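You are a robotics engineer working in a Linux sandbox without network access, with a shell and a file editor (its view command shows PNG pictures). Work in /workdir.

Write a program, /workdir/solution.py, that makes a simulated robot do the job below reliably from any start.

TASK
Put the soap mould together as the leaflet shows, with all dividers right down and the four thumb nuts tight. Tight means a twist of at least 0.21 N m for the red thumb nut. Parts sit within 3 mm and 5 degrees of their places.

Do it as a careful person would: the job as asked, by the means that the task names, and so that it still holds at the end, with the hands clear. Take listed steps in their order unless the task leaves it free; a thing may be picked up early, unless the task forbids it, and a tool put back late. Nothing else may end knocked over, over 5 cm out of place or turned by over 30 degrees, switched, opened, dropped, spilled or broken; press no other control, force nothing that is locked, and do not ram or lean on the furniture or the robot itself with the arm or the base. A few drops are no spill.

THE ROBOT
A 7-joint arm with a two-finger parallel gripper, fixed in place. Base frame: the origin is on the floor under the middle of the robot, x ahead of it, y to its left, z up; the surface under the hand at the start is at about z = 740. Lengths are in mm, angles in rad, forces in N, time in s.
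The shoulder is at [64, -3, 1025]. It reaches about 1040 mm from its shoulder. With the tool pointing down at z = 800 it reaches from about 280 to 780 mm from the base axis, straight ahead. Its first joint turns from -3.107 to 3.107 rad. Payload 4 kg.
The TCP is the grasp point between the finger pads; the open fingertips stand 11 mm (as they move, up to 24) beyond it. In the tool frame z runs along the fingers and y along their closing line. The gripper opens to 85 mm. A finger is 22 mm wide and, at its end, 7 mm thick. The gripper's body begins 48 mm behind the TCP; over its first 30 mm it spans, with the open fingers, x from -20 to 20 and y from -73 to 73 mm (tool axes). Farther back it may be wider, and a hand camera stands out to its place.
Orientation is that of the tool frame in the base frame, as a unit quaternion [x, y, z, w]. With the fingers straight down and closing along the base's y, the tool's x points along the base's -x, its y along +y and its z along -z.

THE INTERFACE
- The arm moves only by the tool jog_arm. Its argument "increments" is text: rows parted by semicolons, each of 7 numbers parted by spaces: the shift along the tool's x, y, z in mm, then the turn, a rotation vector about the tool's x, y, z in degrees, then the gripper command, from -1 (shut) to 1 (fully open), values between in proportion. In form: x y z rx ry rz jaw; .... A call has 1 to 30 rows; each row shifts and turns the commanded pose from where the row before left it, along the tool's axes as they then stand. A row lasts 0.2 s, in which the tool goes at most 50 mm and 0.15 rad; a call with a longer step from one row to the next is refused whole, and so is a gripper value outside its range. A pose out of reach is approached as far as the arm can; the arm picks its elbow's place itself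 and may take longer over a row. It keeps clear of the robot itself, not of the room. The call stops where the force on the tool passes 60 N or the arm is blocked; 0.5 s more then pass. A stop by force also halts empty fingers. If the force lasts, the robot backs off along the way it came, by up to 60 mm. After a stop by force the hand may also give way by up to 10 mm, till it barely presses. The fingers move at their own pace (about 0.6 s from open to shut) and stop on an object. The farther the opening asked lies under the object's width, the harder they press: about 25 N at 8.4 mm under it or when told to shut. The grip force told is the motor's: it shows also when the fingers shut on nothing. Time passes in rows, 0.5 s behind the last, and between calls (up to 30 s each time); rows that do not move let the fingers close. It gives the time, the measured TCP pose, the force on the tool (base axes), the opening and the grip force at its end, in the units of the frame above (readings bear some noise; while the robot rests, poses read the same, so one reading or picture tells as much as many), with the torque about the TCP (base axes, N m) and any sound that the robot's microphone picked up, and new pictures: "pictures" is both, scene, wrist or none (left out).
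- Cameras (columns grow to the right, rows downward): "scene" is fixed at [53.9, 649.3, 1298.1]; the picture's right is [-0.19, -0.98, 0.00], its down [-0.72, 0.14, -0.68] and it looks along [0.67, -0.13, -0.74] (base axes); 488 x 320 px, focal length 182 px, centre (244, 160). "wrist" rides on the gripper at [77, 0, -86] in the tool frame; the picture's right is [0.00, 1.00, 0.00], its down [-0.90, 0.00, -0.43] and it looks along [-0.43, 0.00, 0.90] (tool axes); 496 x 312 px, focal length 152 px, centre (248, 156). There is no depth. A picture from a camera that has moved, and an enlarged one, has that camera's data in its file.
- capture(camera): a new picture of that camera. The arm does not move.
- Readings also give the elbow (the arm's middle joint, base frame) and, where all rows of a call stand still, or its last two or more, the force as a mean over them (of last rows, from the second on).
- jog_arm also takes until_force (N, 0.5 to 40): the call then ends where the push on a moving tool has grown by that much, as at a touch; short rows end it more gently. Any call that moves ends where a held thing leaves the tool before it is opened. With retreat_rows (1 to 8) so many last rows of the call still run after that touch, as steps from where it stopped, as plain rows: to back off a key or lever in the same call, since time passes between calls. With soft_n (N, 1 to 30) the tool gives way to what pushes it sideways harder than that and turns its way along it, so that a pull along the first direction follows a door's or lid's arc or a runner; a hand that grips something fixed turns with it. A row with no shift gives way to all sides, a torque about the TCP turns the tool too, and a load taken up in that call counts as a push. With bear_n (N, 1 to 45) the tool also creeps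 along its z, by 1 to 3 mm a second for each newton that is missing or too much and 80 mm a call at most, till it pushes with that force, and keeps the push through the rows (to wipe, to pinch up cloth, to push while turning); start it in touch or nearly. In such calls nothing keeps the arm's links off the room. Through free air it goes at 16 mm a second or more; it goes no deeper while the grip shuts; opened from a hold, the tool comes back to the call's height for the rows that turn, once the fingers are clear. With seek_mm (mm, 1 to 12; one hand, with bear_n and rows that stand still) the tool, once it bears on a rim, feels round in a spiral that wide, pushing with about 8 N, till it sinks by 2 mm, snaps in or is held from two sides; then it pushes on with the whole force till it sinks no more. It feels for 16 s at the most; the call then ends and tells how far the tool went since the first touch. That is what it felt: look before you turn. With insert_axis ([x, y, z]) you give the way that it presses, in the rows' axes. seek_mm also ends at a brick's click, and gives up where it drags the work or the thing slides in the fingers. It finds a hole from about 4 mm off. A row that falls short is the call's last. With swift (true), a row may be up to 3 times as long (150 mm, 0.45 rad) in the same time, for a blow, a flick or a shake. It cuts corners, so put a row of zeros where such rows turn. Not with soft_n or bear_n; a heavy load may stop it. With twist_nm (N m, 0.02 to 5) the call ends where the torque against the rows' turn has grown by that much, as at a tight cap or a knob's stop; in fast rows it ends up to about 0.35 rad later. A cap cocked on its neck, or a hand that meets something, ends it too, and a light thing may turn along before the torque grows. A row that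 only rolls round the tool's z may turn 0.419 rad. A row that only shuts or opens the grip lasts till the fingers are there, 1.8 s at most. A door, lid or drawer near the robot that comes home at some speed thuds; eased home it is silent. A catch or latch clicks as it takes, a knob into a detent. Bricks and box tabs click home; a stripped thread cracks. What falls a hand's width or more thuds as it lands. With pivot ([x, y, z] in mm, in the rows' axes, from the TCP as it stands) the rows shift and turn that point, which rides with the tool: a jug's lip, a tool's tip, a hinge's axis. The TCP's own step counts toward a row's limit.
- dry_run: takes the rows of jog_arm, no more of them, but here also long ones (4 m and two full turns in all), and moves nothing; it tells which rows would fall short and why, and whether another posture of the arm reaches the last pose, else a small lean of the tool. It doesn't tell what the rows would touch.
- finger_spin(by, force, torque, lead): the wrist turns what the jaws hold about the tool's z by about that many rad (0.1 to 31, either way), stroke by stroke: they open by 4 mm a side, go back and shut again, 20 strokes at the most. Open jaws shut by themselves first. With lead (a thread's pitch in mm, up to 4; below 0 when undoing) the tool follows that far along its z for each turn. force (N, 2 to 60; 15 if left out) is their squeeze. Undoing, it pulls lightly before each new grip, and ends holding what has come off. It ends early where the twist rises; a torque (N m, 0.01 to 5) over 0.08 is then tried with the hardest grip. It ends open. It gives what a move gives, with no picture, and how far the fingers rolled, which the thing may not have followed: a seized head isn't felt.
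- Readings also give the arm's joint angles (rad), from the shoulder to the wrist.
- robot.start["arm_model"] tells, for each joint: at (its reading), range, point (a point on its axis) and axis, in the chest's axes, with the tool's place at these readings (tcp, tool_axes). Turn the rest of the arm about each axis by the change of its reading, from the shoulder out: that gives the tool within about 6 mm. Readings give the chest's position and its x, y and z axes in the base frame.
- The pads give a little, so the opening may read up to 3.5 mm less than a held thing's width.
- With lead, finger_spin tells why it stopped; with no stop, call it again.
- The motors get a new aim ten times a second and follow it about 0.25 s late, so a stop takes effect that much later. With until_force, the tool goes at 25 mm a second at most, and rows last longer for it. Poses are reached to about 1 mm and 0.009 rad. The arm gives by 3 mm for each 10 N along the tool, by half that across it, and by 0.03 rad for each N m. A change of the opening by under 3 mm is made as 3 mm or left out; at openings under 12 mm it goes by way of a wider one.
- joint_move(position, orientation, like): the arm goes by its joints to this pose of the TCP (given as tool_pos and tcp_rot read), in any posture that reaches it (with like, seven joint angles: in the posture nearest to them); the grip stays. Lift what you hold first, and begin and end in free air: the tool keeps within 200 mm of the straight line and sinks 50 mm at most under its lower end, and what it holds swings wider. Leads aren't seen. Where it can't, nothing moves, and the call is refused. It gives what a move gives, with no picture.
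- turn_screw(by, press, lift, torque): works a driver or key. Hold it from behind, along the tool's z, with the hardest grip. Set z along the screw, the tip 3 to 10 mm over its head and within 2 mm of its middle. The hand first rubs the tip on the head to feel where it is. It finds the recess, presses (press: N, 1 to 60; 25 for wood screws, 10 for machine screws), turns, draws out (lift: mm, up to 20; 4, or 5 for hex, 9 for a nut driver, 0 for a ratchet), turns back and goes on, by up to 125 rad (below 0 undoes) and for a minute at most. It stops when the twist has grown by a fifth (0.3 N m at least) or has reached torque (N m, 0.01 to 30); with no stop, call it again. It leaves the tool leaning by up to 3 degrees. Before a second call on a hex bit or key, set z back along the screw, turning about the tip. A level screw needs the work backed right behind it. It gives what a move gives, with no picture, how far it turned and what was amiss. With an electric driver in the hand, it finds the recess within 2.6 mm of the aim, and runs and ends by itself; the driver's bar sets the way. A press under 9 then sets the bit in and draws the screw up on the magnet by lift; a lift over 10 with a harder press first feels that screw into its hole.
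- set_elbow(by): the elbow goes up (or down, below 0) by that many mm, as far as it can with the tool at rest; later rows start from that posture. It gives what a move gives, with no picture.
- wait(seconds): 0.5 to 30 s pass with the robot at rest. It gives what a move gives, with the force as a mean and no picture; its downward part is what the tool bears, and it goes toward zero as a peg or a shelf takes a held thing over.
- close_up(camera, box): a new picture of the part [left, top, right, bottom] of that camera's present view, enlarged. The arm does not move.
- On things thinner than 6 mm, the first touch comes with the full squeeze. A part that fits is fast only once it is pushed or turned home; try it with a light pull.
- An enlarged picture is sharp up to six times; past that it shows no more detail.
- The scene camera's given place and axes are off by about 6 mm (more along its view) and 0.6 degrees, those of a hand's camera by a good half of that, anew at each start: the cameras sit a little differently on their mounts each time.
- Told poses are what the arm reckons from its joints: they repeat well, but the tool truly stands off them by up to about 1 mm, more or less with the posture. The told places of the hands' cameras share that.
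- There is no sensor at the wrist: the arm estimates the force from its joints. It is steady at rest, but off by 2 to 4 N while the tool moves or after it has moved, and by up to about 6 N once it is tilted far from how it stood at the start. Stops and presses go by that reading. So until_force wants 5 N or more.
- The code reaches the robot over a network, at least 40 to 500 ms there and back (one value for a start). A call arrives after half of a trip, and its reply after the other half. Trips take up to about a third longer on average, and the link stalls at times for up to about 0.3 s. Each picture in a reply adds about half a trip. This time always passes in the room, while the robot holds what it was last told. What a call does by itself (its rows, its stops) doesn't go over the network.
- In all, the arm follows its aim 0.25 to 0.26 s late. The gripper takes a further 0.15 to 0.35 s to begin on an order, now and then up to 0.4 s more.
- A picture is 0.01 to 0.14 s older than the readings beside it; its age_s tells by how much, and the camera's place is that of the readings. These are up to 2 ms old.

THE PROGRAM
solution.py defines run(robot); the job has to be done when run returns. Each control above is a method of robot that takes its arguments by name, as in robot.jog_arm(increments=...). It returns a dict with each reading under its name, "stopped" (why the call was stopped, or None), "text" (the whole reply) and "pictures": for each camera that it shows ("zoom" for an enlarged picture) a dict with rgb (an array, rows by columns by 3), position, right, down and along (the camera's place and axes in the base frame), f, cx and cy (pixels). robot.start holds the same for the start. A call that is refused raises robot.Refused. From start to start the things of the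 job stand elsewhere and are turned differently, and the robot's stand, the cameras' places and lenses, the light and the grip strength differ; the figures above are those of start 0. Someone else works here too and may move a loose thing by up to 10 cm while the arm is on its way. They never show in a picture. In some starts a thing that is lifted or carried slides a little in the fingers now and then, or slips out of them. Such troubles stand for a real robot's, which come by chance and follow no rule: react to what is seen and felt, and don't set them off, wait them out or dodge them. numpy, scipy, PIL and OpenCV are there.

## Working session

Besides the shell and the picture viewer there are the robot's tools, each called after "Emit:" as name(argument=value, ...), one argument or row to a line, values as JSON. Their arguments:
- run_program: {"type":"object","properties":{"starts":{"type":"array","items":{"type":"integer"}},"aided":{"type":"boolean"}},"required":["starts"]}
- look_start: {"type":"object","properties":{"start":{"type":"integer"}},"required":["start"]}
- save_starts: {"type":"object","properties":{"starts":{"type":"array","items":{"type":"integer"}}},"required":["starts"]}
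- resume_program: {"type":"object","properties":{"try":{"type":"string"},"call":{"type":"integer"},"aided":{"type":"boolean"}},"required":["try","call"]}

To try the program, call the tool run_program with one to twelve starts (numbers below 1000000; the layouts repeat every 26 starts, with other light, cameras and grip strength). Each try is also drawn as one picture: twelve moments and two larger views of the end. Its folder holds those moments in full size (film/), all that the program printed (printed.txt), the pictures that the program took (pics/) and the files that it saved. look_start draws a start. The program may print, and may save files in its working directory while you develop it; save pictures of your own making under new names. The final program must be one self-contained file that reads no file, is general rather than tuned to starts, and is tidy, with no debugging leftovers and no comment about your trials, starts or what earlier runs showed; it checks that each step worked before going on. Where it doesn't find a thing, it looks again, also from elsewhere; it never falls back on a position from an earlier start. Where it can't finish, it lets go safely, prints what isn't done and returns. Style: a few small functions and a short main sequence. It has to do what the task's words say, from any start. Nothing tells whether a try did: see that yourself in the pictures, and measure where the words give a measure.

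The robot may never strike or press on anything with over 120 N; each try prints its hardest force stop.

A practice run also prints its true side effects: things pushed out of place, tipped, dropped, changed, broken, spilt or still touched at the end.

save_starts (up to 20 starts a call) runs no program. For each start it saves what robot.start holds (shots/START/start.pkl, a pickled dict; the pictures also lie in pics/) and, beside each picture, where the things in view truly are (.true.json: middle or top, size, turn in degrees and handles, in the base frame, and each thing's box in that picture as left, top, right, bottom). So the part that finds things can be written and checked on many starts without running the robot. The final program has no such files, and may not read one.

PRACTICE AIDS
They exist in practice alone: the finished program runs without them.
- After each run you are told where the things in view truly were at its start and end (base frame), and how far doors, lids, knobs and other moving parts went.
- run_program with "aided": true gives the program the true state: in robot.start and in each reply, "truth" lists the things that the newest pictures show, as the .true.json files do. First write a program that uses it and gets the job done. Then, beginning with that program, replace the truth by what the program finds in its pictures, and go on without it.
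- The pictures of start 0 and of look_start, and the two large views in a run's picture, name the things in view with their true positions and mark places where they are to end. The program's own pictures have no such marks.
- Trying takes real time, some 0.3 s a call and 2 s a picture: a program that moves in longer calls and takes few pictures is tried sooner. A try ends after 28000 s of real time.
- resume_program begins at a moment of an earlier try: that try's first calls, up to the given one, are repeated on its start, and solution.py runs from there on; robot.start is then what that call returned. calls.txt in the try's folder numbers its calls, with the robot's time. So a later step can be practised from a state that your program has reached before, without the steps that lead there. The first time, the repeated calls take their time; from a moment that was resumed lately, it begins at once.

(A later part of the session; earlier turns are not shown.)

```bash
cd /workdir && sed -n 900,1390p solution.py
```

```text
def panorama(bench, swing):
    """Views of the whole table, from places that are turned by the swing about the robot."""
    arm, views = bench.arm, []
    width, height = bench.camera.size / 3
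    places = [(380, angle, 0) for angle in (-42, 0, 42)] + [(620, angle, -15) for angle in (42, 14, -14, -42)]
    for radius, angle, lean in places:
        bearing = arm.bearing(bench.board.middle) + (angle + swing) * DEG
        bench.travel(arm.in_reach(arm.cartesian([radius, bearing, bench.table + 345, 0, 0, lean * DEG, 0])))
        views += [bench.camera.tile([left, top, left + width, top + height])
                  for left in (width / 2, width * 1.5) for top in (0, height)]
    return views


def views_over(bench, middle, facing, points, places):
    """Views of the points from places above the middle, with the camera's side of the hand facing that way."""
    arm, views = bench.arm, []
    tools = [shift(*middle) @ turn(z=facing) @ shift(ahead - 70, aside, 180) @ DOWN for ahead, aside in places]
    for tool in sorted(tools, key=lambda tool: norm(tool[:3, 3] - arm.pose[:3, 3])):
        bench.travel(arm.in_reach(tool, middle))
        views += bench.camera.shoot(points, 3)
    return views


def refit(bench, part, views, span, lean=0.0):
    """Fits a part that may have shifted by the span, and tipped by the lean."""
    spin = 0 if part.shape is NUT else span / 2
    upward = np.eye(3)[np.argmax(abs(part.pose[2, :3]))]
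    return fit([part], views, bench.parts, np.r_[span * (1 - upward), spin * upward],
               np.r_[span * (1 - upward) + (0.1 + lean) * upward, spin * upward + lean * (1 - upward)])


def refit_mould(bench, views, span):
    spin = min(span / 2, 15)
    return fit(bench.mould, views, bench.parts, [span, span, 0, 0, 0, spin], [span, span, 0.1, 0.01, 0.01, spin])


def track_mould(bench, views):
    """Follows the board, with all that sits on it, to where the views show it."""
    start = bench.board.pose
    for span in (8, 25, 50, 100):
        if refit_mould(bench, views, span) > 0.5:
            return
        move(bench.mould, gap(bench.board.pose, start))
    raise Trouble("the board is not to be seen")


def survey(bench, swing=0):
    """Looks over the whole table and finds the parts that are not yet in the mould."""
    views = panorama(bench, swing)
    track_mould(bench, views)
    bench.loose = [part for part in bench.loose if refit(bench, part, views, 2) > 0.5]
    for shape, top in STANDING.items():
        if bench.missing(shape):
            bench.loose += find(shape, bench.missing(shape), views, bench.mould + bench.loose, bench.table + np.array([top]))
    dividers = [part for part in bench.loose if "divider" in part.shape.name]
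    if len(dividers) == 4 and not bench.holders:
        middle = np.mean([part.middle[:2] for part in dividers], 0)
        bench.holders = [Part(HOLDER, shift(*middle, bench.table + 22) @ turn(z=heading(dividers[0].pose)) @ QUARTER_TURN)]
    return views


def search_lost(bench, shape, views):
    """Finds parts however they lie, and makes sure of each from close by."""
    heights, rolls = bench.table + np.arange(2, 110, 2), np.arange(0, 360, 6) * DEG
    for part in find(shape, bench.missing(shape), views, bench.parts, heights, rolls):
        close = views_over(bench, part.middle, bench.arm.bearing(part.middle), part.outline, ((-50, -70), (-50, 70), (50, 0)))
        if refit(bench, part, views + close, 3, lean=3) > 0.4:
            bench.loose.append(part)


def review(bench, index, part):
    """Looks whether the part is right down in its seat, and counts it as seated if so."""
    board, trials = bench.board, []
    foot = (board.pose @ SEATS[index][1])[:3, 3] - [0, 0, SEATS[index][1][2, 3]]
    views = views_over(bench, foot, heading(board.pose) + np.pi / 2, board.outline, ((-10, -70), (70, 70)))
    track_mould(bench, views)
    for each in bench.mould:
        refit(bench, each, views, 0.9)
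    seat = board.pose @ SEATS[index][1]
    for height in (0, 3, 6, 9):
        part.pose = raised(seat, height)
        trials.append((refit(bench, part, views, 1.5, lean=1) - 0.02 * part.error(seat)[2], part.pose))
    quality, part.pose = max(trials, key=lambda trial: trial[0])
    if quality < 0.4:
        raise Trouble(f"the {part.shape.name} is not where it was put")
    if (part.error(seat) < [2.7, 2.7, 2.3]).all():
        bench.loose.remove(part)
        bench.seated[index] = part


# ---------------------------------------------------------------- planning a grasp

Plan = namedtuple("Plan", "cost pose tool width opening goal")
HOPELESS = 200


def clearance(bench, tool, opening, parts):
    """The least distance between the hand, here and on its way in or out, and the table or the parts."""
    hand = hand_boxes(opening) - [[0, 0, 45], [0, 0, 0]]
    corners = apply(tool, [corner for each in hand for corner in itertools.product(*each.T)])
    least = corners[:, 2].min() - bench.table
    for part in parts:
        if least > -1 and norm(part.middle - tool[:3, 3]) < (450 if tilt(tool) > 35 * DEG else 300):
            points = np.vstack([part.shape.edges[:, 0], *part.shape.boxes])
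            least = min(least, distances(apply(inv(tool) @ part.pose, points), hand).min(), part.distances(corners).min())
    return least


def grasps(shape):
    """Tool poses in the part's frame, each with the width between the pads and a cost."""
    length, thickness, height = shape.size
    sides = [(np.eye(4), thickness, height)]
    if height > 20:
        sides += [(shift(0, side * thickness / 2, -height / 2) @ turn(x=-side * np.pi / 2), height, thickness) for side in (-1, 1)]
    offsets = [offset for offset in range(-105, 106, 15) if abs(offset) < length / 2 - 10]
    pitches = np.radians([0, -40, 40] if shape is NUT else [0, -12, 12, -24, 24, -40, 40])
    for (side, width, room), offset, pitch in itertools.product(sides, offsets, pitches):
        cost = abs(offset) / 30 + (offset / 25) ** 2 + abs(pitch) / (16 * DEG)
        deepest = min(room - min(1.5, room / 6) - 11 * abs(np.sin(pitch)), 11.5 if shape is NUT else 30)
        for depth in [30, 22] if deepest == 30 else [deepest] if deepest > 0.45 * room else []:
            for facing in [np.eye(4)] if shape is NUT else [np.eye(4), HALF_TURN]:
                tip = side @ shift(offset, 0, -depth) @ facing @ turn(y=pitch) @ DOWN
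                yield tip @ shift(z=-fingertip(width)), width, cost + 2 * (depth == 22)


def awkwardness(arm, tool, lean_price):
    """A cost for a tool pose that is tilted, out of reach or near the end of a wrist joint's range."""
    if tilt(tool) > 95 * DEG:
        return HOPELESS
    leant = arm.in_reach(tool)
    angles = abs(arm.wrist_angles(leant)) / DEG
    cramped = tilt(tool) > 35 * DEG and norm((arm.wrist(tool) - arm.shoulder)[:2]) < arm.span[0] + 30
    return (tilt(tool) / (32 * DEG) + lean_price * norm(gap(tool, leant)[3:]) / DEG
            + np.maximum(angles - [125, 100, 125], 0).sum() / 8 + HOPELESS * (cramped or (angles > [160, 114, 171]).any()))


def plan(bench, part, goals):
    """The best way to take the part and bring it to one of the goals, which are poses on the board."""
    arm, shape, options = bench.arm, part.shape, []
    others = [other for other in bench.parts if other is not part]
    poses = [part.pose @ same for same in symmetries(shape)]
    screwing = shape is NUT and len(goals) == 1
    for grasp, width, cost in grasps(shape):
        takes = [(awkwardness(arm, pose @ grasp, 0.4 if shape is LONG_WALL else 1.5), pose) for pose in poses]
        for take_cost, pose in [take for take in takes if take[0] < HOPELESS]:
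            for goal in goals:
                put = bench.board.pose @ goal @ grasp
                put_cost = awkwardness(arm, raised(put, shape.size[2] + 10), 0 if screwing else 5)
                options.append((cost + take_cost + put_cost, pose, pose @ grasp, width, put, goal))
    best = Plan(HOPELESS, *[None] * 5)
    for cost, pose, take, width, put, goal in sorted(options, key=lambda option: option[0]):
        if cost >= best.cost:
            break
        tool = arm.in_reach(take)
        opening = min(width + 10 + 35 * abs(tool[:3, 2] @ take[:3, 1]), 85)
        room = clearance(bench, tool, opening, bench.parts)
        for place, jaw in ((tool, width), (put, width + 10)):
            room = min(room, clearance(bench, place, jaw, others) + 1.5) if room > -1 else room
        cost += 3 * max(3 - room, 0) + HOPELESS * (room < -1) + 320 * abs(tool[:3, 2] @ pose[:3, 0]) * screwing
        if cost < best.cost:
            best = Plan(cost, pose, tool, width, opening, goal)
    return best


def rests(bench, shape):
    """Poses on the board in which a fallen part can be stood up for a better grasp."""
    length, thickness, height = shape.size
    if shape is NUT:  # on a bar
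        return [shift(x, 0, 62 + height) @ turn(z=angle * DEG) for x in (-112, 112) for angle in range(0, 360, 45)]
    if "divider" in shape.name:  # across the near wall, leaning on a post so little that the foot does not slide away
        return [shift(x, -76.5, 50) @ turn(z=angle) @ shift(5.4 / np.tan(angle), -5.4) @ turn(x=-4.5 * DEG)
                @ shift(0, -thickness / 2, height)
                for x in (-112, 112) for angle in np.radians([-130, -110, -90, -70, -50, 50, 70, 90, 110, 130])]
    if 0 in bench.seated:  # across the near wall
        return [shift(0, -77.5, 50 + height) @ turn(z=angle * DEG) for angle in range(0, 360, 15) if 25 < angle % 90 < 65]
    return [turn(z=angle * DEG) @ shift(height / 2, 0, length / 2) @ turn(y=np.pi / 2) for angle in range(0, 360, 20)]  # on end


# ---------------------------------------------------------------- handling the parts

GUIDES = {SHORT_WALL: {LONG_WALL: (96, 4)}, WHITE: {SHORT_WALL: (22.5, 2)}, BLUE: {LONG_WALL: (30, 4), WHITE: (30, 0)}}
NUDGES = [(0, 0), (0, 0.7), (0, -0.7), (1, 0), (-1, 0), (2.2, 0), (-2.2, 0), (1, 0.8), (-1, -0.8), (1, -0.8), (-1, 0.8), (0, 1.5), (0, -1.5)]
TIGHT = 0.4


def inspect(bench, part, span):
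    """Measures the part from where the hand is. A fallen one may show too poorly from there, and keeps its pose."""
    known = part.pose
    if refit(bench, part, bench.camera.shoot(part.outline, 3 if span > 4 else 2), span) < 0.35:
        part.pose = known
        if abs(known[2, 2]) > np.cos(3 * DEG):
            raise Trouble(f"the {part.shape.name} is not where it was")


def in_pads(shape, hold):
    """The pose in the tool frame that a part takes once the pads have squared it up."""
    middle = apply(hold, shape.bounds.mean(0))
    across = hold[:3, np.argmax(abs(hold[1, :3]))]
    axis = np.cross(across * np.sign(across[1]), [0, 1, 0])
    return shift(*middle * [1, 0, 1]) @ turn(*unit(axis) * np.arcsin(norm(axis))) @ shift(*-middle) @ hold


def grasp(bench, part, goals):
    """Looks at the part, grips it, and returns the goal that the grip was chosen for."""
    arm, name = bench.arm, part.shape.name
    way = plan(bench, part, goals)
    above = way.tool @ shift(z=-110) if tilt(way.tool) > 35 * DEG else raised(way.tool, 120)
    bench.travel(arm.in_reach(above, part.middle))
    inspect(bench, part, 7)
    way = plan(bench, part, goals)
    if way.cost >= HOPELESS:
        raise Trouble(f"the fingers cannot get at the {name}")
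    part.pose, hold = way.pose, inv(way.tool) @ way.pose
    arm.grip(way.opening)
    bench.travel(arm.in_reach(way.tool @ shift(z=-90), part.middle))
    blocked = arm.feel(arm.in_reach(way.tool @ shift(z=-42)), force=8, step=6)
    inspect(bench, part, 2)
    tool = part.pose @ inv(hold)
    if blocked or arm.feel(arm.in_reach(tool @ shift(z=-34)), force=8) or arm.feel(tool, force=8, step=4):
        raise Trouble(f"the fingers met something at the {name}")
    edgewise = "divider" in name and way.width == part.shape.size[2]
    if edgewise:
        arm.feel(tool @ shift(z=6), force=5, step=1)
    arm.grip(0)
    if not max(way.width - 4, 2) < arm.width < way.width + 2.5:
        raise Trouble(f"the fingers missed the {name}")
    hold = inv(arm.pose) @ part.pose
    bench.held, bench.hold, bench.origin = part, hold if edgewise else in_pads(part.shape, hold), part.pose
    measure_hold(bench, roll=2 if edgewise else 0.05)
    return way.goal


def measure_hold(bench, roll):
    """Measures where the part sits between the pads that have just closed on it, and may have left it rolled so far."""
    views, part = bench.camera.centre_column(), bench.held
    part.pose = views[0].tool @ bench.hold
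    by_tool_axes = [[1.1, 1.1, 0], [0, 0, 0], [0.5, 0.5, 0.2], [roll, 0.1, 0.3] if part.shape is not NUT else [0, 0, 0]]
    fit([part], views, [], *(by_tool_axes @ abs(bench.hold[:3, :3])).reshape(2, 6))
    bench.hold = inv(views[0].tool) @ part.pose


def check_hold(bench):
    """Measures how the part has slid or swivelled between the pads, by its edges that run from pad to pad."""
    views, part = bench.camera.centre_column(), bench.held
    pads = views[0].tool @ shift(z=9)
    part.pose, closing = views[0].tool @ bench.hold, pads[:3, 1]
    seen = [Sight(view, part, []) for view in views]
    points = np.vstack([sight.points[abs(sight.directions @ closing) > 0.9] for sight in seen])
    down = unit(np.cross(closing, np.cross([0, 0, -1], closing)))
    drifts, slides = np.mgrid[-6:7, -5:92].reshape(2, -1) * 0.3
    shifts, options = np.outer(slides, down) + np.outer(drifts, np.cross(closing, down)), []
    for swivel in [0] if part.shape is NUT else np.arange(-20, 21) * 0.4:
        change = pads @ turn(y=swivel * DEG) @ inv(pads)
        moved = apply(change, points) + shifts[:, None]
        total, count = agreement(views, moved, np.broadcast_to(closing, moved.shape))
        scores = (total / np.maximum(count, 1)).sum(1) / (len(points) + 1)
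        changed = drifts ** 2 + slides ** 2 + swivel ** 2 > 0.4
        scores *= 1 - changed * (0.1 + 0.05 * drifts ** 2 + 0.003 * abs(slides) + 0.01 * abs(swivel))
        best = scores.argmax()
        options.append((scores[best], shift(*shifts[best]) @ change if changed[best] else np.eye(4)))
    score, change = max(options, key=lambda option: option[0])
    if score < 0.25:
        raise Trouble(f"the {part.shape.name} has moved in the fingers")
    bench.hold = inv(views[0].tool) @ change @ part.pose


def lift(bench, height=30):
    """Draws the held part up between the planes of the pads."""
    arm = bench.arm
    up = arm.aim[2, :3] * [1, tilt(arm.aim) > 35 * DEG, 1]
    arm.go(arm.in_reach(arm.aim @ shift(*unit(up) * height)), step=8)


def let_go(bench):
    arm, part = bench.arm, bench.held
    part.pose, bench.held = arm.pose @ bench.hold, None
    arm.grip(arm.gripped + 10 if arm.gripped else arm.jaw)
    arm.go(arm.in_reach(arm.aim @ shift(z=-45)), step=10)


def bring_over(bench, pose, height):
    """Carries the held part to that height over the pose, and measures how it is held by now."""
    bench.travel(bench.arm.in_reach(raised(pose, height) @ inv(bench.hold)))
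    check_hold(bench)


def lower(bench, pose, heights, step):
    """Lowers the held part over the pose from height to height. Returns whether it met something."""
    arm = bench.arm
    return any(arm.feel(arm.in_reach(raised(pose, height) @ inv(bench.hold)), force=6, step=step) for height in heights)


def set_down(bench, pose):
    try:
        bring_over(bench, pose, 60)
    except Trouble:
        if bench.arm.width < bench.arm.gripped - 2.5:
            raise
    lower(bench, pose, (25, 5), 3) or lower(bench, pose, (-2, -15), 1)
    let_go(bench)


def measure_seat(bench, seat, span):
    """The pose that the held part has to take: over its posts, or in line with the grooves as they stand."""
    shape, views = bench.held.shape, bench.camera.shoot(bench.board.outline, 2)
    bench.held.pose = bench.arm.pose @ bench.hold
    if refit_mould(bench, views, span) < 0.4:
        raise Trouble("the board is not where it was")
    goal, grooves, along = bench.board.pose @ seat, [], []
    for guide in bench.seated.values():
        if guide.shape in GUIDES.get(shape, ()):
            fit([guide], views, bench.parts, [0] * 6, [0.3, 0.3, 0, 0, 0, 0.1])
            x, y = GUIDES[shape][guide.shape]
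            grooves.append(min(apply(inv(goal) @ guide.pose, [[x, y, 0], [-x, y, 0]]), key=lambda point: abs(point[1])))
            along += [grooves[-1][0]] * (guide.shape is WHITE)
    if not grooves:
        return goal
    slope, across = np.polyfit(*np.transpose(grooves)[:2], 1)
    return goal @ shift(np.mean(along or 0), across) @ turn(z=slope)


def entry_level(shape):
    """The height above the board at which a part meets its grooves or its posts."""
    return LONG_WALL.size[2] if shape in GUIDES else POST_HEIGHT


def height_over(bench, pose):
    return (inv(pose) @ bench.arm.pose @ bench.hold)[2, 3]


def insert(bench, seat, rest=0.5):
    """Lowers the held part till it is that far above its seat, and tries beside the aim where it meets something."""
    part = bench.held
    entry = entry_level(part.shape) - seat[2, 3] + part.shape.size[2]
    bring_over(bench, bench.board.pose @ seat, POST_HEIGHT + 35 - seat[2, 3] + part.shape.size[2])
    lower(bench, measure_seat(bench, seat, 8), [entry + 10], 4)
    check_hold(bench)
    goal, height = measure_seat(bench, seat, 2), entry + 6
    for along, across in NUDGES:
        aim = goal @ shift(along, across)
        bench.arm.go(bench.arm.in_reach(raised(aim, height) @ inv(bench.hold)), step=4)
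        stages = [stage for stage in (entry + 2, entry - 6, 28, 18) if rest + 3 < stage < height - 1]
        touched = lower(bench, aim, sorted(stages, reverse=True) + [rest], 1.3)
        if not touched or height_over(bench, goal) < 9:
            return
        lift(bench, 3)
        check_hold(bench)
        height = height_over(bench, goal)
    raise Trouble(f"the {part.shape.name} does not go in")


def tighten(bench):
    """Turns the nut until it has stopped the wrist at the full torque twice running."""
    stops = 0
    for _ in range(9):
        stops = stops + 1 if "torque asked for" in bench.arm.spin(by=31, force=15, torque=TIGHT, lead=1) else 0
        if stops == 2:
            return
    raise Trouble("the thumb nut does not get tight")


def unscrew(bench):
    arm = bench.arm
    for _ in range(6):
        arm.spin(by=-31, force=25, torque=2 * TIGHT, lead=-1)
        if arm.width < NUT.size[0] + 2:
            return arm.grip(0)
    raise Trouble("the thumb nut does not come off")


def drag(bench, part):
    """Presses on a part that the fingers cannot take, and draws it to where there is room and reach."""
    arm, others = bench.arm, [other for other in bench.parts if other is not part]

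    def merit(step):
        rooms = [min(other.distances(part.outline + share * step).min() for other in others) for share in (0.3, 0.6, 1)]
        radius = norm((part.middle + step - arm.shoulder)[:2])
        return min(rooms[-1], 25) + 20 * min(*rooms, 0) - max(radius - 680, norm(bench.board.middle[:2]) - 160 - radius, 0)

    step = max((apply(turn(z=angle * DEG), [length, 0, 0]) for angle in range(0, 360, 20) for length in (25, 50, 80)), key=merit)
    top = part.middle + [0, 0, min(part.shape.size / 2 / (abs(part.pose[2, :3]) + 1e-6))]
    tools = [arm.in_reach(shift(*top) @ turn(z=arm.bearing(top) + angle * DEG) @ DOWN @ shift(z=-fingertip(12)), top)
             for angle in (0, -30, 30, -60, 60, -90, 90)]
    tool = max(tools, key=lambda tool: min(clearance(bench, tool, 0, others), 5))
    arm.grip(0)
    bench.travel(arm.in_reach(tool @ shift(z=-60), top))
    if arm.feel(tool @ shift(z=-10), tool @ shift(z=14), step=2):
        arm.feel(shift(*step) @ arm.aim @ shift(z=1.5), force=12)


def on_board(bench, part):
    return (abs(apply(inv(bench.board.pose), part.outline)[:, :2]) < BOARD.size[:2] / 2).all(1).any()


def fit_next(bench, index):
    """Brings a part to this seat, or else a fallen part to where it can be taken better."""
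    shape, seat = SEATS[index]
    if shape is NUT:
        seat = seat @ turn(z=bench.arm.bearing((bench.board.pose @ seat)[:3, 3]) - heading(bench.board.pose) + np.pi / 2)
    parts = [part for part in bench.loose if part.shape is shape]
    parts = [part for part in parts if on_board(bench, part)] or parts
    if not parts:
        raise Trouble(f"the {shape.name} is not to be found")
    for goals in ([seat], rests(bench, shape)):
        cost, part = min(((plan(bench, part, goals).cost, part) for part in parts), key=lambda pair: pair[0])
        if cost < HOPELESS:
            break
    else:
        drag(bench, part)
        raise Trouble(f"the {shape.name} had to be drawn out first")
    goal = grasp(bench, part, goals)
    if shape is NUT and norm(apply(inv(bench.board.pose), part.middle)[:2] - POSTS, axis=1).min() < 5:
        unscrew(bench)
    lift(bench)
    if goal is not seat:
        return set_down(bench, bench.board.pose @ goal)
    insert(bench, seat, 7 if shape is NUT else 0.5)
    if shape is NUT:
        tighten(bench)
    let_go(bench)
    review(bench, index, part)


def put_back(bench):
    """Returns the held part to where it was taken, unless it is down among the posts, where it is safest left."""
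    part = bench.held
    part.pose = bench.arm.pose @ bench.hold
    if not on_board(bench, part) or part.outline[:, 2].min() > bench.board.pose[2, 3] + entry_level(part.shape) - 5:
        lift(bench, 60)
        set_down(bench, bench.origin)


def free_hand(bench):
    """Lets go of what the hand still holds, and lifts the hand clear."""
    arm = bench.arm
    if bench.held and arm.gripped and arm.width > arm.gripped - 2.5:
        attempt(put_back, bench)
    if bench.held:
        bench.held.pose, bench.held = arm.pose @ bench.hold, None
    arm.grip(max(arm.jaw, arm.width + 10))
    arm.follow([arm.in_reach(arm.pose @ shift(z=-45))], step=10)
    arm.follow(arm.route(arm.in_reach(arm.cartesian([400, arm.bearing(arm.pose[:3, 3]), bench.table + 350, 0, 0, 0, 0])), bench.table + 350))


def look_again(bench, swing):
    """Finds all parts anew after something has slipped, fallen or been moved."""
    spot = np.r_[bench.arm.pose[:2, 3], bench.table + 30]
    free_hand(bench)
    bench.arm.grip(85)
    bench.arm.straighten()
    views = survey(bench, swing)
    lost = [shape for shape in STANDING if bench.missing(shape)]
    if lost:
        around = spot + np.array(list(itertools.product(range(-150, 151, 30), range(-150, 151, 30), [0])))
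        views += views_over(bench, spot + [0, 0, 40], bench.arm.bearing(spot), around, ((-50, -70), (-50, 70), (50, 0)))
    for shape in lost:
        search_lost(bench, shape, views)


# ---------------------------------------------------------------- the job

def fill_seat(bench, index):
    for swing in (0, 0, 0, 14, -14, 35, -35, 0, 0, 14, -14, 0):
        if not bench.unsure or attempt(look_again, bench, swing):
            bench.unsure = not attempt(fit_next, bench, index)
        if index in bench.seated:
            return
    raise Trouble(f"the {SEATS[index][0].name} could not be fitted")


def assemble(bench):
    prepare(bench)
    survey(bench)
    for index in range(len(SEATS)):
        fill_seat(bench, index)


def run(robot):
    bench = Bench(robot)
    attempt(assemble, bench)
    attempt(free_hand, bench)
    undone = [shape.name for index, (shape, _) in enumerate(SEATS) if index not in bench.seated]
    print(f"Not in place: {', '.join(undone)}." if undone else "The mould is together and its nuts are tight.")
```

```bash
cd /workdir && cp solution.py dev/final_b.py && md5sum solution.py
```

```text
d6ce508f84611c26a3baf1a2c87dedb7  solution.py
```

Emit:
run_program(
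  starts=[220,221,222,223,224,225,226,227,228,229,230,231],
)

```text
start 220: the program ran to its end; ended at 1838 s after 876 calls; force stops 0; side effects: none; picture: runs/046_start220/film.png
truly, at the start (base frame, mm): soap mould board middle [539.0, 321.0, 788.0], turned -45.0 degrees; long mould wall middle [343.0, 641.0, 765.0], turned -37.0 degrees; short mould wall middle [314.0, 518.0, 765.0], turned -43.0 degrees; long mould wall middle [333.0, 565.0, 765.0], turned -41.0 degrees; short mould wall middle [316.0, 425.0, 765.0], turned -47.0 degrees; white divider middle [713.0, 76.0, 772.0], turned -34.0 degrees; blue divider middle [671.0, 13.0, 772.0], turned -34.0 degrees; clamp bar middle [223.0, 387.0, 746.0], turned -39.0 degrees; white divider middle [734.0, 108.0, 772.0], turned -34.0 degrees; blue divider middle [692.0, 45.0, 772.0], turned -34.0 degrees; clamp bar middle [580.0, 5.0, 746.0], turned 135.0 degrees; red thumb nut middle [341.0, 283.0, 748.0], turned 23.0 degrees; red thumb nut middle [378.0, 228.0, 748.0], turned 74.0 degrees; red thumb nut middle [484.0, 145.0, 748.0], turned 88.0 degrees; red thumb nut middle [553.0, 114.0, 748.0], turned 81.0 degrees; divider holder middle [702.0, 60.0, 751.0], turned -34.0 degrees
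truly, at the end (base frame, mm): soap mould board middle [541.0, 322.0, 788.0], turned -45.0 degrees; long mould wall middle [594.0, 376.0, 785.0], turned -45.0 degrees; short mould wall middle [607.0, 253.0, 785.0], turned -135.0 degrees; long mould wall middle [486.0, 267.0, 785.0], turned 135.0 degrees; short mould wall middle [472.0, 389.0, 785.0], turned 45.0 degrees; white divider middle [556.0, 337.0, 784.0], turned 135.0 degrees; blue divider middle [518.0, 342.0, 784.0], turned 45.0 degrees; clamp bar middle [462.0, 401.0, 816.0], turned 45.0 degrees; white divider middle [524.0, 305.0, 784.0], turned -45.0 degrees; blue divider middle [560.0, 300.0, 784.0], turned 45.0 degrees; clamp bar middle [619.0, 244.0, 816.0], turned -135.0 degrees; red thumb nut middle [407.0, 347.0, 830.0], turned -6.0 degrees; red thumb nut middle [566.0, 189.0, 830.0], turned -146.0 degrees; red thumb nut middle [674.0, 297.0, 830.0], turned 176.0 degrees; red thumb nut middle [515.0, 455.0, 830.0], turned 46.0 degrees; divider holder middle [702.0, 60.0, 751.0], turned -34.0 degrees
The mould is together and its nuts are tight.

start 221: the program ran to its end; ended at 1903 s after 700 calls; force stops 0; side effects: none; picture: runs/046_start221/film.png
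truly, at the start (base frame, mm): soap mould board middle [498.0, 428.0, 788.0], turned -46.0 degrees; long mould wall middle [287.0, 725.0, 765.0], turned 148.0 degrees; short mould wall middle [273.0, 546.0, 765.0], turned -54.0 degrees; long mould wall middle [241.0, 657.0, 765.0], turned -51.0 degrees; short mould wall middle [184.0, 561.0, 765.0], turned -43.0 degrees; white divider middle [713.0, 253.0, 772.0], turned -44.0 degrees; blue divider middle [660.0, 199.0, 772.0], turned -44.0 degrees; clamp bar middle [72.0, 539.0, 746.0], turned 156.0 degrees; white divider middle [740.0, 280.0, 772.0], turned -44.0 degrees; blue divider middle [687.0, 226.0, 772.0], turned -44.0 degrees; clamp bar middle [534.0, 140.0, 746.0], turned -102.0 degrees; red thumb nut middle [286.0, 417.0, 748.0], turned -168.0 degrees; red thumb nut middle [345.0, 308.0, 748.0], turned -37.0 degrees; red thumb nut middle [271.0, 329.0, 748.0], turned -99.0 degrees; red thumb nut middle [333.0, 243.0, 748.0], turned -137.0 degrees
truly, at the end (base frame, mm): soap mould board middle [498.0, 428.0, 788.0], turned -46.0 degrees; long mould wall middle [553.0, 481.0, 785.0], turned -46.0 degrees; short mould wall middle [431.0, 497.0, 785.0], turned 44.0 degrees; long mould wall middle [443.0, 375.0, 785.0], turned 134.0 degrees; short mould wall middle [565.0, 359.0, 785.0], turned -136.0 degrees; white divider middle [514.0, 443.0, 784.0], turned -46.0 degrees; blue divider middle [518.0, 406.0, 784.0], turned -136.0 degrees; clamp bar middle [421.0, 508.0, 816.0], turned -136.0 degrees; white divider middle [481.0, 412.0, 784.0], turned 134.0 degrees; blue divider middle [476.0, 449.0, 784.0], turned 44.0 degrees; clamp bar middle [576.0, 348.0, 816.0], turned 44.0 degrees; red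 thumb nut middle [522.0, 294.0, 830.0], turned -163.0 degrees; red thumb nut middle [475.0, 562.0, 830.0], turned 78.0 degrees; red thumb nut middle [365.0, 455.0, 830.0], turned -8.0 degrees; red thumb nut middle [631.0, 401.0, 830.0], turned -48.0 degrees; divider holder middle [700.0, 239.0, 751.0], turned -44.0 degrees
The mould is together and its nuts are tight.

start 222: the program ran to its end; ended at 2037 s after 882 calls; force stops 0; side effects: none; picture: runs/046_start222/film.png
truly, at the start (base frame, mm): soap mould board middle [524.0, -115.0, 788.0], turned -93.0 degrees; long mould wall middle [680.0, 298.0, 765.0], turned 109.0 degrees; short mould wall middle [507.0, 194.0, 765.0], turned -106.0 degrees; long mould wall middle [581.0, 203.0, 765.0], turned -80.0 degrees; short mould wall middle [432.0, 130.0, 765.0], turned -70.0 degrees; white divider middle [589.0, -409.0, 772.0], turned -108.0 degrees; blue divider middle [516.0, -386.0, 772.0], turned -108.0 degrees; clamp bar middle [347.0, 200.0, 746.0], turned 104.0 degrees; white divider middle [625.0, -421.0, 772.0], turned -108.0 degrees; blue divider middle [553.0, -398.0, 772.0], turned -108.0 degrees; clamp bar middle [336.0, -344.0, 746.0], turned -113.0 degrees; red thumb nut middle [346.0, -15.0, 748.0], turned -113.0 degrees; red thumb nut middle [313.0, -77.0, 748.0], turned 81.0 degrees; red thumb nut middle [378.0, -110.0, 748.0], turned -15.0 degrees; red thumb nut middle [307.0, -141.0, 748.0], turned 7.0 degrees
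truly, at the end (base frame, mm): soap mould board middle [524.0, -114.0, 788.0], turned -92.0 degrees; long mould wall middle [447.0, -111.0, 785.0], turned 88.0 degrees; long mould wall middle [601.0, -118.0, 785.0], turned -93.0 degrees; short mould wall middle [529.0, -19.0, 785.0], turned -2.0 degrees; white divider middle [502.0, -114.0, 784.0], turned -93.0 degrees; blue divider middle [523.0, -145.0, 784.0], turned -2.0 degrees; clamp bar middle [519.0, -226.0, 816.0], turned 178.0 degrees; white divider middle [546.0, -116.0, 784.0], turned 87.0 degrees; blue divider middle [525.0, -85.0, 784.0], turned -2.0 degrees; clamp bar middle [529.0, -2.0, 816.0], turned -2.0 degrees; red thumb nut middle [595.0, -229.0, 830.0], turned -45.0 degrees; red thumb nut middle [442.0, -223.0, 830.0], turned 54.0 degrees; red thumb nut middle [452.0, 1.0, 830.0], turned 91.0 degrees; red thumb nut middle [605.0, -5.0, 830.0], turned 60.0 degrees; divider holder middle [571.0, -403.0, 751.0], turned -108.0 degrees
fit_next: the blue divider does not go in.
The mould is together and its nuts are tight.

start 223: the program ran to its end; ended at 2016 s after 772 calls; force stops 0; side effects: none; picture: runs/046_start223/film.png
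truly, at the start (base frame, mm): soap mould board middle [513.0, 302.0, 788.0], turned -38.0 degrees; long mould wall middle [333.0, 571.0, 765.0], turned -50.0 degrees; short mould wall middle [310.0, 441.0, 765.0], turned -46.0 degrees; long mould wall middle [229.0, 594.0, 765.0], turned -43.0 degrees; short mould wall middle [252.0, 427.0, 765.0], turned -46.0 degrees; white divider middle [785.0, 120.0, 772.0], turned -66.0 degrees; blue divider middle [716.0, 89.0, 772.0], turned -66.0 degrees; clamp bar middle [221.0, 386.0, 746.0], turned -40.0 degrees; white divider middle [819.0, 136.0, 772.0], turned -66.0 degrees; blue divider middle [750.0, 105.0, 772.0], turned -66.0 degrees; clamp bar middle [599.0, 20.0, 746.0], turned 177.0 degrees; red thumb nut middle [255.0, 249.0, 748.0], turned 152.0 degrees; red thumb nut middle [339.0, 197.0, 748.0], turned 123.0 degrees; red thumb nut middle [480.0, 121.0, 748.0], turned 60.0 degrees; red thumb nut middle [416.0, 94.0, 748.0], turned -46.0 degrees
truly, at the end (base frame, mm): soap mould board middle [513.0, 302.0, 788.0], turned -38.0 degrees; long mould wall middle [467.0, 242.0, 785.0], turned 142.0 degrees; short mould wall middle [439.0, 362.0, 785.0], turned 52.0 degrees; long mould wall middle [561.0, 362.0, 785.0], turned -38.0 degrees; short mould wall middle [590.0, 243.0, 785.0], turned -128.0 degrees; white divider middle [528.0, 320.0, 784.0], turned -38.0 degrees; blue divider middle [537.0, 284.0, 784.0], turned -128.0 degrees; clamp bar middle [601.0, 234.0, 816.0], turned 52.0 degrees; white divider middle [500.0, 285.0, 784.0], turned 142.0 degrees; blue divider middle [491.0, 321.0, 784.0], turned 52.0 degrees; clamp bar middle [425.0, 372.0, 816.0], turned -128.0 degrees; red thumb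 nut middle [648.0, 293.0, 830.0], turned -138.0 degrees; red thumb nut middle [554.0, 173.0, 830.0], turned -168.0 degrees; red thumb nut middle [377.0, 310.0, 830.0], turned 47.0 degrees; red thumb nut middle [472.0, 431.0, 830.0], turned 62.0 degrees
The mould is together and its nuts are tight.

start 224: the program ran to its end; ended at 1764 s after 752 calls; force stops 0; side effects: none; picture: runs/046_start224/film.png
truly, at the start (base frame, mm): soap mould board middle [427.0, 441.0, 788.0], turned -45.0 degrees; long mould wall middle [260.0, 764.0, 765.0], turned -40.0 degrees; short mould wall middle [190.0, 575.0, 765.0], turned -44.0 degrees; long mould wall middle [212.0, 688.0, 765.0], turned -36.0 degrees; short mould wall middle [149.0, 509.0, 765.0], turned -42.0 degrees; white divider middle [670.0, 193.0, 772.0], turned -46.0 degrees; blue divider middle [615.0, 140.0, 772.0], turned -46.0 degrees; clamp bar middle [68.0, 478.0, 746.0], turned -62.0 degrees; white divider middle [697.0, 219.0, 772.0], turned -46.0 degrees; blue divider middle [643.0, 166.0, 772.0], turned -46.0 degrees; clamp bar middle [261.0, 252.0, 746.0], turned -44.0 degrees; red thumb nut middle [246.0, 376.0, 748.0], turned -136.0 degrees; red thumb nut middle [200.0, 396.0, 748.0], turned -64.0 degrees; red thumb nut middle [408.0, 227.0, 748.0], turned 35.0 degrees; red thumb nut middle [378.0, 136.0, 748.0], turned 102.0 degrees
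truly, at the end (base frame, mm): soap mould board middle [426.0, 440.0, 788.0], turned -45.0 degrees; long mould wall middle [481.0, 494.0, 785.0], turned -46.0 degrees; short mould wall middle [494.0, 373.0, 785.0], turned -136.0 degrees; long mould wall middle [371.0, 387.0, 785.0], turned 135.0 degrees; short mould wall middle [359.0, 509.0, 785.0], turned 44.0 degrees; white divider middle [442.0, 456.0, 784.0], turned 135.0 degrees; blue divider middle [447.0, 420.0, 784.0], turned 45.0 degrees; clamp bar middle [505.0, 361.0, 816.0], turned -135.0 degrees; white divider middle [410.0, 425.0, 784.0], turned 135.0 degrees; blue divider middle [405.0, 462.0, 784.0], turned -136.0 degrees; clamp bar middle [348.0, 520.0, 816.0], turned -135.0 degrees; red thumb nut middle [450.0, 307.0, 830.0], turned -39.0 degrees; red thumb nut middle [402.0, 574.0, 830.0], turned 46.0 degrees; red thumb nut middle [293.0, 466.0, 830.0], turned 47.0 degrees; red thumb nut middle [559.0, 414.0, 830.0], turned -8.0 degrees; divider holder middle [656.0, 180.0, 751.0], turned -46.0 degrees
fit_next: the clamp bar is not where it was.
The mould is together and its nuts are tight.

start 225: the program ran to its end; ended at 1879 s after 711 calls; force stops 0; side effects: none; picture: runs/046_start225/film.png
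truly, at the start (base frame, mm): soap mould board middle [440.0, 411.0, 788.0], turned -42.0 degrees; long mould wall middle [216.0, 778.0, 765.0], turned -13.0 degrees; short mould wall middle [171.0, 571.0, 765.0], turned -34.0 degrees; long mould wall middle [169.0, 642.0, 765.0], turned -46.0 degrees; short mould wall middle [170.0, 507.0, 765.0], turned -45.0 degrees; white divider middle [618.0, 194.0, 772.0], turned -76.0 degrees; blue divider middle [544.0, 176.0, 772.0], turned -76.0 degrees; clamp bar middle [48.0, 522.0, 746.0], turned -25.0 degrees; white divider middle [655.0, 204.0, 772.0], turned -76.0 degrees; blue divider middle [581.0, 185.0, 772.0], turned -76.0 degrees; clamp bar middle [484.0, 68.0, 746.0], turned -57.0 degrees; red thumb nut middle [179.0, 393.0, 748.0], turned 18.0 degrees; red thumb nut middle [227.0, 358.0, 748.0], turned 77.0 degrees; red thumb nut middle [300.0, 331.0, 748.0], turned 44.0 degrees; red thumb nut middle [379.0, 241.0, 748.0], turned 41.0 degrees
truly, at the end (base frame, mm): soap mould board middle [439.0, 410.0, 788.0], turned -42.0 degrees; long mould wall middle [491.0, 468.0, 785.0], turned -42.0 degrees; short mould wall middle [510.0, 346.0, 785.0], turned -132.0 degrees; long mould wall middle [388.0, 354.0, 785.0], turned 138.0 degrees; short mould wall middle [368.0, 476.0, 785.0], turned 47.0 degrees; white divider middle [424.0, 394.0, 784.0], turned -42.0 degrees; blue divider middle [417.0, 432.0, 784.0], turned -132.0 degrees; clamp bar middle [522.0, 337.0, 816.0], turned -132.0 degrees; white divider middle [454.0, 428.0, 784.0], turned 138.0 degrees; blue divider middle [461.0, 391.0, 784.0], turned 48.0 degrees; clamp bar middle [356.0, 486.0, 816.0], turned -132.0 degrees; red thumb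 nut middle [305.0, 429.0, 830.0], turned 147.0 degrees; red thumb nut middle [573.0, 392.0, 830.0], turned 176.0 degrees; red thumb nut middle [471.0, 278.0, 830.0], turned 81.0 degrees; red thumb nut middle [407.0, 542.0, 830.0], turned -35.0 degrees; divider holder middle [600.0, 190.0, 751.0], turned -76.0 degrees
The mould is together and its nuts are tight.

start 226: the program ran to its end; ended at 2165 s after 1015 calls; force stops 0; side effects: none; picture: runs/046_start226/film.png
truly, at the start (base frame, mm): soap mould board middle [457.0, 409.0, 788.0], turned 135.0 degrees; long mould wall middle [236.0, 616.0, 765.0], turned 142.0 degrees; short mould wall middle [209.0, 536.0, 765.0], turned -44.0 degrees; long mould wall middle [294.0, 765.0, 765.0], turned -61.0 degrees; short mould wall middle [203.0, 482.0, 765.0], turned -55.0 degrees; white divider middle [669.0, 226.0, 772.0], turned -51.0 degrees; blue divider middle [609.0, 178.0, 772.0], turned -51.0 degrees; clamp bar middle [137.0, 397.0, 746.0], turned 119.0 degrees; white divider middle [698.0, 249.0, 772.0], turned -51.0 degrees; blue divider middle [639.0, 202.0, 772.0], turned -51.0 degrees; clamp bar middle [628.0, 13.0, 746.0], turned 56.0 degrees; red thumb nut middle [282.0, 321.0, 748.0], turned 119.0 degrees; red thumb nut middle [379.0, 243.0, 748.0], turned 151.0 degrees; red thumb nut middle [312.0, 248.0, 748.0], turned -119.0 degrees; red thumb nut middle [450.0, 203.0, 748.0], turned 44.0 degrees; divider holder middle [654.0, 214.0, 751.0], turned -51.0 degrees
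truly, at the end (base frame, mm): soap mould board middle [457.0, 409.0, 788.0], turned 135.0 degrees; long mould wall middle [404.0, 354.0, 785.0], turned 135.0 degrees; short mould wall middle [527.0, 341.0, 785.0], turned -135.0 degrees; long mould wall middle [512.0, 463.0, 785.0], turned 135.0 degrees; short mould wall middle [389.0, 476.0, 785.0], turned 45.0 degrees; white divider middle [474.0, 425.0, 784.0], turned -45.0 degrees; blue divider middle [437.0, 430.0, 784.0], turned 45.0 degrees; clamp bar middle [536.0, 330.0, 816.0], turned 45.0 degrees; white divider middle [442.0, 393.0, 784.0], turned -45.0 degrees; blue divider middle [479.0, 388.0, 784.0], turned 45.0 degrees; clamp bar middle [378.0, 488.0, 816.0], turned 45.0 degrees; red thumb nut middle [590.0, 384.0, 830.0], turned -150.0 degrees; red thumb nut middle [323.0, 433.0, 830.0], turned -14.0 degrees; red thumb nut middle [482.0, 275.0, 830.0], turned -23.0 degrees; red thumb nut middle [431.0, 542.0, 830.0], turned -113.0 degrees; divider holder middle [653.0, 214.0, 751.0], turned -51.0 degrees
fit_next: the part slipped out of the fingers.
fit_next: the part slipped out of the fingers.
fit_next: the fingers met something at the long wall.
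The mould is together and its nuts are tight.

start 227: the program ran to its end; ended at 561 s after 581 calls; force stops 0; side effects: none; picture: runs/046_start227/film.png
truly, at the start (base frame, mm): soap mould board middle [551.0, 241.0, 788.0], turned 134.0 degrees; long mould wall middle [457.0, 659.0, 765.0], turned 89.0 degrees; short mould wall middle [350.0, 397.0, 765.0], turned -33.0 degrees; long mould wall middle [364.0, 536.0, 765.0], turned -32.0 degrees; short mould wall middle [334.0, 347.0, 765.0], turned -45.0 degrees; white divider middle [810.0, 100.0, 772.0], turned -44.0 degrees; blue divider middle [758.0, 45.0, 772.0], turned -44.0 degrees; clamp bar middle [212.0, 328.0, 746.0], turned -66.0 degrees; white divider middle [836.0, 128.0, 772.0], turned -44.0 degrees; blue divider middle [784.0, 73.0, 772.0], turned -44.0 degrees; clamp bar middle [670.0, -78.0, 746.0], turned 117.0 degrees; red thumb nut middle [300.0, 225.0, 748.0], turned 177.0 degrees; red thumb nut middle [364.0, 166.0, 748.0], turned 48.0 degrees; red thumb nut middle [478.0, 100.0, 748.0], turned 157.0 degrees; red thumb nut middle [555.0, 11.0, 748.0], turned -37.0 degrees; soap mould leaflet middle [785.0, 421.0, 873.0], turned -36.0 degrees
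truly, at the end (base frame, mm): soap mould board middle [650.0, 206.0, 788.0], turned 80.0 degrees; long mould wall middle [457.0, 659.0, 765.0], turned 89.0 degrees; short mould wall middle [350.0, 397.0, 765.0], turned -33.0 degrees; long mould wall middle [516.0, 213.0, 764.0], turned 126.0 degrees; short mould wall middle [334.0, 347.0, 765.0], turned -45.0 degrees; white divider middle [831.0, 101.0, 772.0], turned -35.0 degrees; blue divider middle [790.0, 36.0, 772.0], turned -35.0 degrees; clamp bar middle [212.0, 328.0, 746.0], turned -66.0 degrees; white divider middle [853.0, 132.0, 772.0], turned -35.0 degrees; blue divider middle [808.0, 70.0, 772.0], turned -35.0 degrees; clamp bar middle [670.0, -78.0, 746.0], turned 117.0 degrees; red thumb nut middle [300.0, 225.0, 748.0], turned 177.0 degrees; red thumb nut middle [364.0, 166.0, 748.0], turned 48.0 degrees; red thumb nut middle [478.0, 100.0, 748.0], turned 157.0 degrees; red thumb nut middle [555.0, 11.0, 748.0], turned -37.0 degrees
fit_next: the part slipped out of the fingers.
fit_next: the board is not where it was.
look_again: the board is not to be seen.
look_again: the board is not to be seen.
look_again: the board is not to be seen.
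look_again: the board is not to be seen.
look_again: the board is not to be seen.
look_again: the board is not to be seen.
look_again: the board is not to be seen.
look_again: the board is not to be seen.
look_again: the board is not to be seen.
look_again: the board is not to be seen.
assemble: the long wall could not be fitted.
Not in place: long wall, long wall, short wall, short wall, white divider, white divider, blue divider, blue divider, clamp bar, clamp bar, thumb nut, thumb nut, thumb nut, thumb nut.

start 228: the program ran to its end; ended at 2205 s after 905 calls; force stops 0; side effects: none; picture: runs/046_start228/film.png
truly, at the start (base frame, mm): soap mould board middle [530.0, -210.0, 788.0], turned -93.0 degrees; long mould wall middle [661.0, 126.0, 765.0], turned -102.0 degrees; short mould wall middle [464.0, 98.0, 765.0], turned -86.0 degrees; long mould wall middle [536.0, 194.0, 765.0], turned -88.0 degrees; short mould wall middle [430.0, 80.0, 765.0], turned -90.0 degrees; white divider middle [592.0, -468.0, 772.0], turned -97.0 degrees; blue divider middle [516.0, -459.0, 772.0], turned -97.0 degrees; clamp bar middle [383.0, 68.0, 746.0], turned 94.0 degrees; white divider middle [629.0, -473.0, 772.0], turned -97.0 degrees; blue divider middle [554.0, -463.0, 772.0], turned -97.0 degrees; clamp bar middle [448.0, -495.0, 746.0], turned -87.0 degrees; red thumb nut middle [383.0, -155.0, 748.0], turned 117.0 degrees; red thumb nut middle [303.0, -167.0, 748.0], turned 151.0 degrees; red thumb nut middle [390.0, -229.0, 748.0], turned -75.0 degrees; red thumb nut middle [358.0, -337.0, 748.0], turned -25.0 degrees
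truly, at the end (base frame, mm): soap mould board middle [531.0, -210.0, 788.0], turned -93.0 degrees; long mould wall middle [608.0, -215.0, 785.0], turned -93.0 degrees; short mould wall middle [536.0, -115.0, 785.0], turned -3.0 degrees; long mould wall middle [454.0, -207.0, 785.0], turned 87.0 degrees; short mould wall middle [526.0, -306.0, 785.0], turned 177.0 degrees; white divider middle [554.0, -212.0, 784.0], turned -93.0 degrees; blue divider middle [532.0, -181.0, 784.0], turned -3.0 degrees; clamp bar middle [537.0, -99.0, 816.0], turned 177.0 degrees; white divider middle [509.0, -210.0, 784.0], turned 87.0 degrees; blue divider middle [529.0, -241.0, 784.0], turned -3.0 degrees; clamp bar middle [525.0, -322.0, 816.0], turned -3.0 degrees; red thumb nut middle [449.0, -318.0, 830.0], turned 144.0 degrees; red thumb nut middle [613.0, -102.0, 830.0], turned -161.0 degrees; red thumb nut middle [602.0, -326.0, 830.0], turned -80.0 degrees; red thumb nut middle [460.0, -95.0, 830.0], turned -28.0 degrees
The mould is together and its nuts are tight.

start 229: the program ran to its end; ended at 3081 s after 1783 calls; force stops 0; side effects: none; picture: runs/046_start229/film.png
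truly, at the start (base frame, mm): soap mould board middle [524.0, 433.0, 788.0], turned -41.0 degrees; long mould wall middle [240.0, 398.0, 765.0], turned -37.0 degrees; short mould wall middle [290.0, 598.0, 765.0], turned -49.0 degrees; long mould wall middle [291.0, 700.0, 765.0], turned -57.0 degrees; short mould wall middle [279.0, 537.0, 765.0], turned -53.0 degrees; white divider middle [748.0, 282.0, 772.0], turned -29.0 degrees; blue divider middle [711.0, 215.0, 772.0], turned -29.0 degrees; clamp bar middle [244.0, 484.0, 746.0], turned -45.0 degrees; white divider middle [767.0, 315.0, 772.0], turned -29.0 degrees; blue divider middle [729.0, 249.0, 772.0], turned -29.0 degrees; clamp bar middle [694.0, 101.0, 746.0], turned -47.0 degrees; red thumb nut middle [350.0, 385.0, 748.0], turned -95.0 degrees; red thumb nut middle [372.0, 296.0, 748.0], turned -1.0 degrees; red thumb nut middle [498.0, 236.0, 748.0], turned -32.0 degrees; red thumb nut middle [435.0, 212.0, 748.0], turned -11.0 degrees
truly, at the end (base frame, mm): soap mould board middle [533.0, 454.0, 788.0], turned -43.0 degrees; long mould wall middle [480.0, 398.0, 785.0], turned 137.0 degrees; short mould wall middle [603.0, 389.0, 785.0], turned -133.0 degrees; long mould wall middle [585.0, 511.0, 785.0], turned -43.0 degrees; short mould wall middle [462.0, 519.0, 785.0], turned 47.0 degrees; white divider middle [548.0, 471.0, 784.0], turned -43.0 degrees; blue divider middle [511.0, 475.0, 784.0], turned 47.0 degrees; clamp bar middle [614.0, 378.0, 816.0], turned 47.0 degrees; white divider middle [517.0, 438.0, 784.0], turned 137.0 degrees; blue divider middle [554.0, 434.0, 784.0], turned 47.0 degrees; clamp bar middle [451.0, 530.0, 816.0], turned -133.0 degrees; red thumb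 nut middle [399.0, 474.0, 830.0], turned -79.0 degrees; red thumb nut middle [667.0, 434.0, 830.0], turned 102.0 degrees; red thumb nut middle [544.0, 618.0, 753.0], turned -40.0 degrees
fit_next: the thumb nut does not get tight.
fit_next: the board is not where it was.
fit_next: the thumb nut does not get tight.
fit_next: the thumb nut does not go in.
fit_next: the thumb nut has moved in the fingers.
fit_next: the thumb nut is not to be found.
fit_next: the thumb nut is not to be found.
fit_next: the thumb nut is not to be found.
fit_next: the thumb nut is not to be found.
fit_next: the thumb nut is not to be found.
fit_next: the thumb nut is not to be found.
fit_next: the thumb nut is not to be found.
fit_next: the thumb nut is not to be found.
fit_next: the thumb nut is not to be found.
assemble: the thumb nut could not be fitted.
Not in place: thumb nut, thumb nut.

start 230: the program ran to its end; ended at 1931 s after 708 calls; force stops 0; side effects: none; picture: runs/046_start230/film.png
truly, at the start (base frame, mm): soap mould board middle [404.0, 362.0, 788.0], turned -49.0 degrees; long mould wall middle [292.0, 712.0, 765.0], turned -47.0 degrees; short mould wall middle [212.0, 534.0, 765.0], turned -38.0 degrees; long mould wall middle [222.0, 645.0, 765.0], turned 140.0 degrees; short mould wall middle [175.0, 517.0, 765.0], turned -44.0 degrees; white divider middle [712.0, 178.0, 772.0], turned -72.0 degrees; blue divider middle [640.0, 154.0, 772.0], turned -72.0 degrees; clamp bar middle [88.0, 521.0, 746.0], turned -48.0 degrees; white divider middle [748.0, 190.0, 772.0], turned -72.0 degrees; blue divider middle [676.0, 166.0, 772.0], turned -72.0 degrees; clamp bar middle [598.0, 50.0, 746.0], turned 147.0 degrees; red thumb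 nut middle [169.0, 376.0, 748.0], turned -129.0 degrees; red thumb nut middle [240.0, 264.0, 748.0], turned -129.0 degrees; red thumb nut middle [223.0, 324.0, 748.0], turned -179.0 degrees; red thumb nut middle [311.0, 179.0, 748.0], turned 51.0 degrees
truly, at the end (base frame, mm): soap mould board middle [404.0, 362.0, 788.0], turned -49.0 degrees; long mould wall middle [463.0, 412.0, 785.0], turned -49.0 degrees; short mould wall middle [343.0, 435.0, 785.0], turned 40.0 degrees; long mould wall middle [346.0, 312.0, 785.0], turned 131.0 degrees; short mould wall middle [467.0, 288.0, 785.0], turned -139.0 degrees; white divider middle [388.0, 348.0, 784.0], turned -50.0 degrees; blue divider middle [425.0, 339.0, 784.0], turned 40.0 degrees; clamp bar middle [332.0, 448.0, 816.0], turned -140.0 degrees; white divider middle [422.0, 377.0, 784.0], turned 130.0 degrees; blue divider middle [386.0, 386.0, 784.0], turned -139.0 degrees; clamp bar middle [477.0, 277.0, 816.0], turned -139.0 degrees; red thumb nut middle [535.0, 327.0, 830.0], turned -79.0 degrees; red thumb nut middle [273.0, 397.0, 830.0], turned -33.0 degrees; red thumb nut middle [419.0, 227.0, 830.0], turned -99.0 degrees; red thumb nut middle [389.0, 497.0, 830.0], turned 140.0 degrees; divider holder middle [694.0, 172.0, 751.0], turned -72.0 degrees
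The mould is together and its nuts are tight.

start 231: the program ran to its end; ended at 1985 s after 800 calls; force stops 0; side effects: none; picture: runs/046_start231/film.png
truly, at the start (base frame, mm): soap mould board middle [557.0, -104.0, 788.0], turned -89.0 degrees; long mould wall middle [748.0, 193.0, 765.0], turned -172.0 degrees; short mould wall middle [546.0, 183.0, 765.0], turned -99.0 degrees; long mould wall middle [613.0, 337.0, 765.0], turned 0.0 degrees; short mould wall middle [429.0, 152.0, 765.0], turned -90.0 degrees; white divider middle [560.0, -412.0, 772.0], turned -90.0 degrees; blue divider middle [484.0, -412.0, 772.0], turned -90.0 degrees; clamp bar middle [344.0, 179.0, 746.0], turned 61.0 degrees; white divider middle [598.0, -412.0, 772.0], turned -90.0 degrees; blue divider middle [522.0, -412.0, 772.0], turned -90.0 degrees; clamp bar middle [352.0, -343.0, 746.0], turned 57.0 degrees; red thumb nut middle [319.0, 30.0, 748.0], turned 117.0 degrees; red thumb nut middle [422.0, -91.0, 748.0], turned 92.0 degrees; red thumb nut middle [357.0, -209.0, 748.0], turned -13.0 degrees; red thumb nut middle [286.0, -160.0, 748.0], turned 68.0 degrees
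truly, at the end (base frame, mm): soap mould board middle [557.0, -104.0, 788.0], turned -89.0 degrees; long mould wall middle [480.0, -105.0, 785.0], turned 91.0 degrees; short mould wall middle [557.0, -9.0, 785.0], turned 1.0 degrees; long mould wall middle [634.0, -103.0, 785.0], turned -89.0 degrees; white divider middle [536.0, -105.0, 784.0], turned -89.0 degrees; blue divider middle [558.0, -75.0, 784.0], turned 1.0 degrees; clamp bar middle [556.0, 8.0, 816.0], turned 1.0 degrees; white divider middle [581.0, -104.0, 784.0], turned -89.0 degrees; blue divider middle [559.0, -134.0, 784.0], turned 1.0 degrees; clamp bar middle [558.0, -216.0, 816.0], turned -179.0 degrees; red thumb nut middle [632.0, 10.0, 830.0], turned 177.0 degrees; red thumb nut middle [482.0, -217.0, 830.0], turned -29.0 degrees; red thumb nut middle [479.0, 7.0, 830.0], turned 45.0 degrees; red thumb nut middle [635.0, -214.0, 830.0], turned 111.0 degrees; divider holder middle [541.0, -412.0, 751.0], turned -90.0 degrees
fit_next: the blue divider is not to be found.
The mould is together and its nuts are tight.
```

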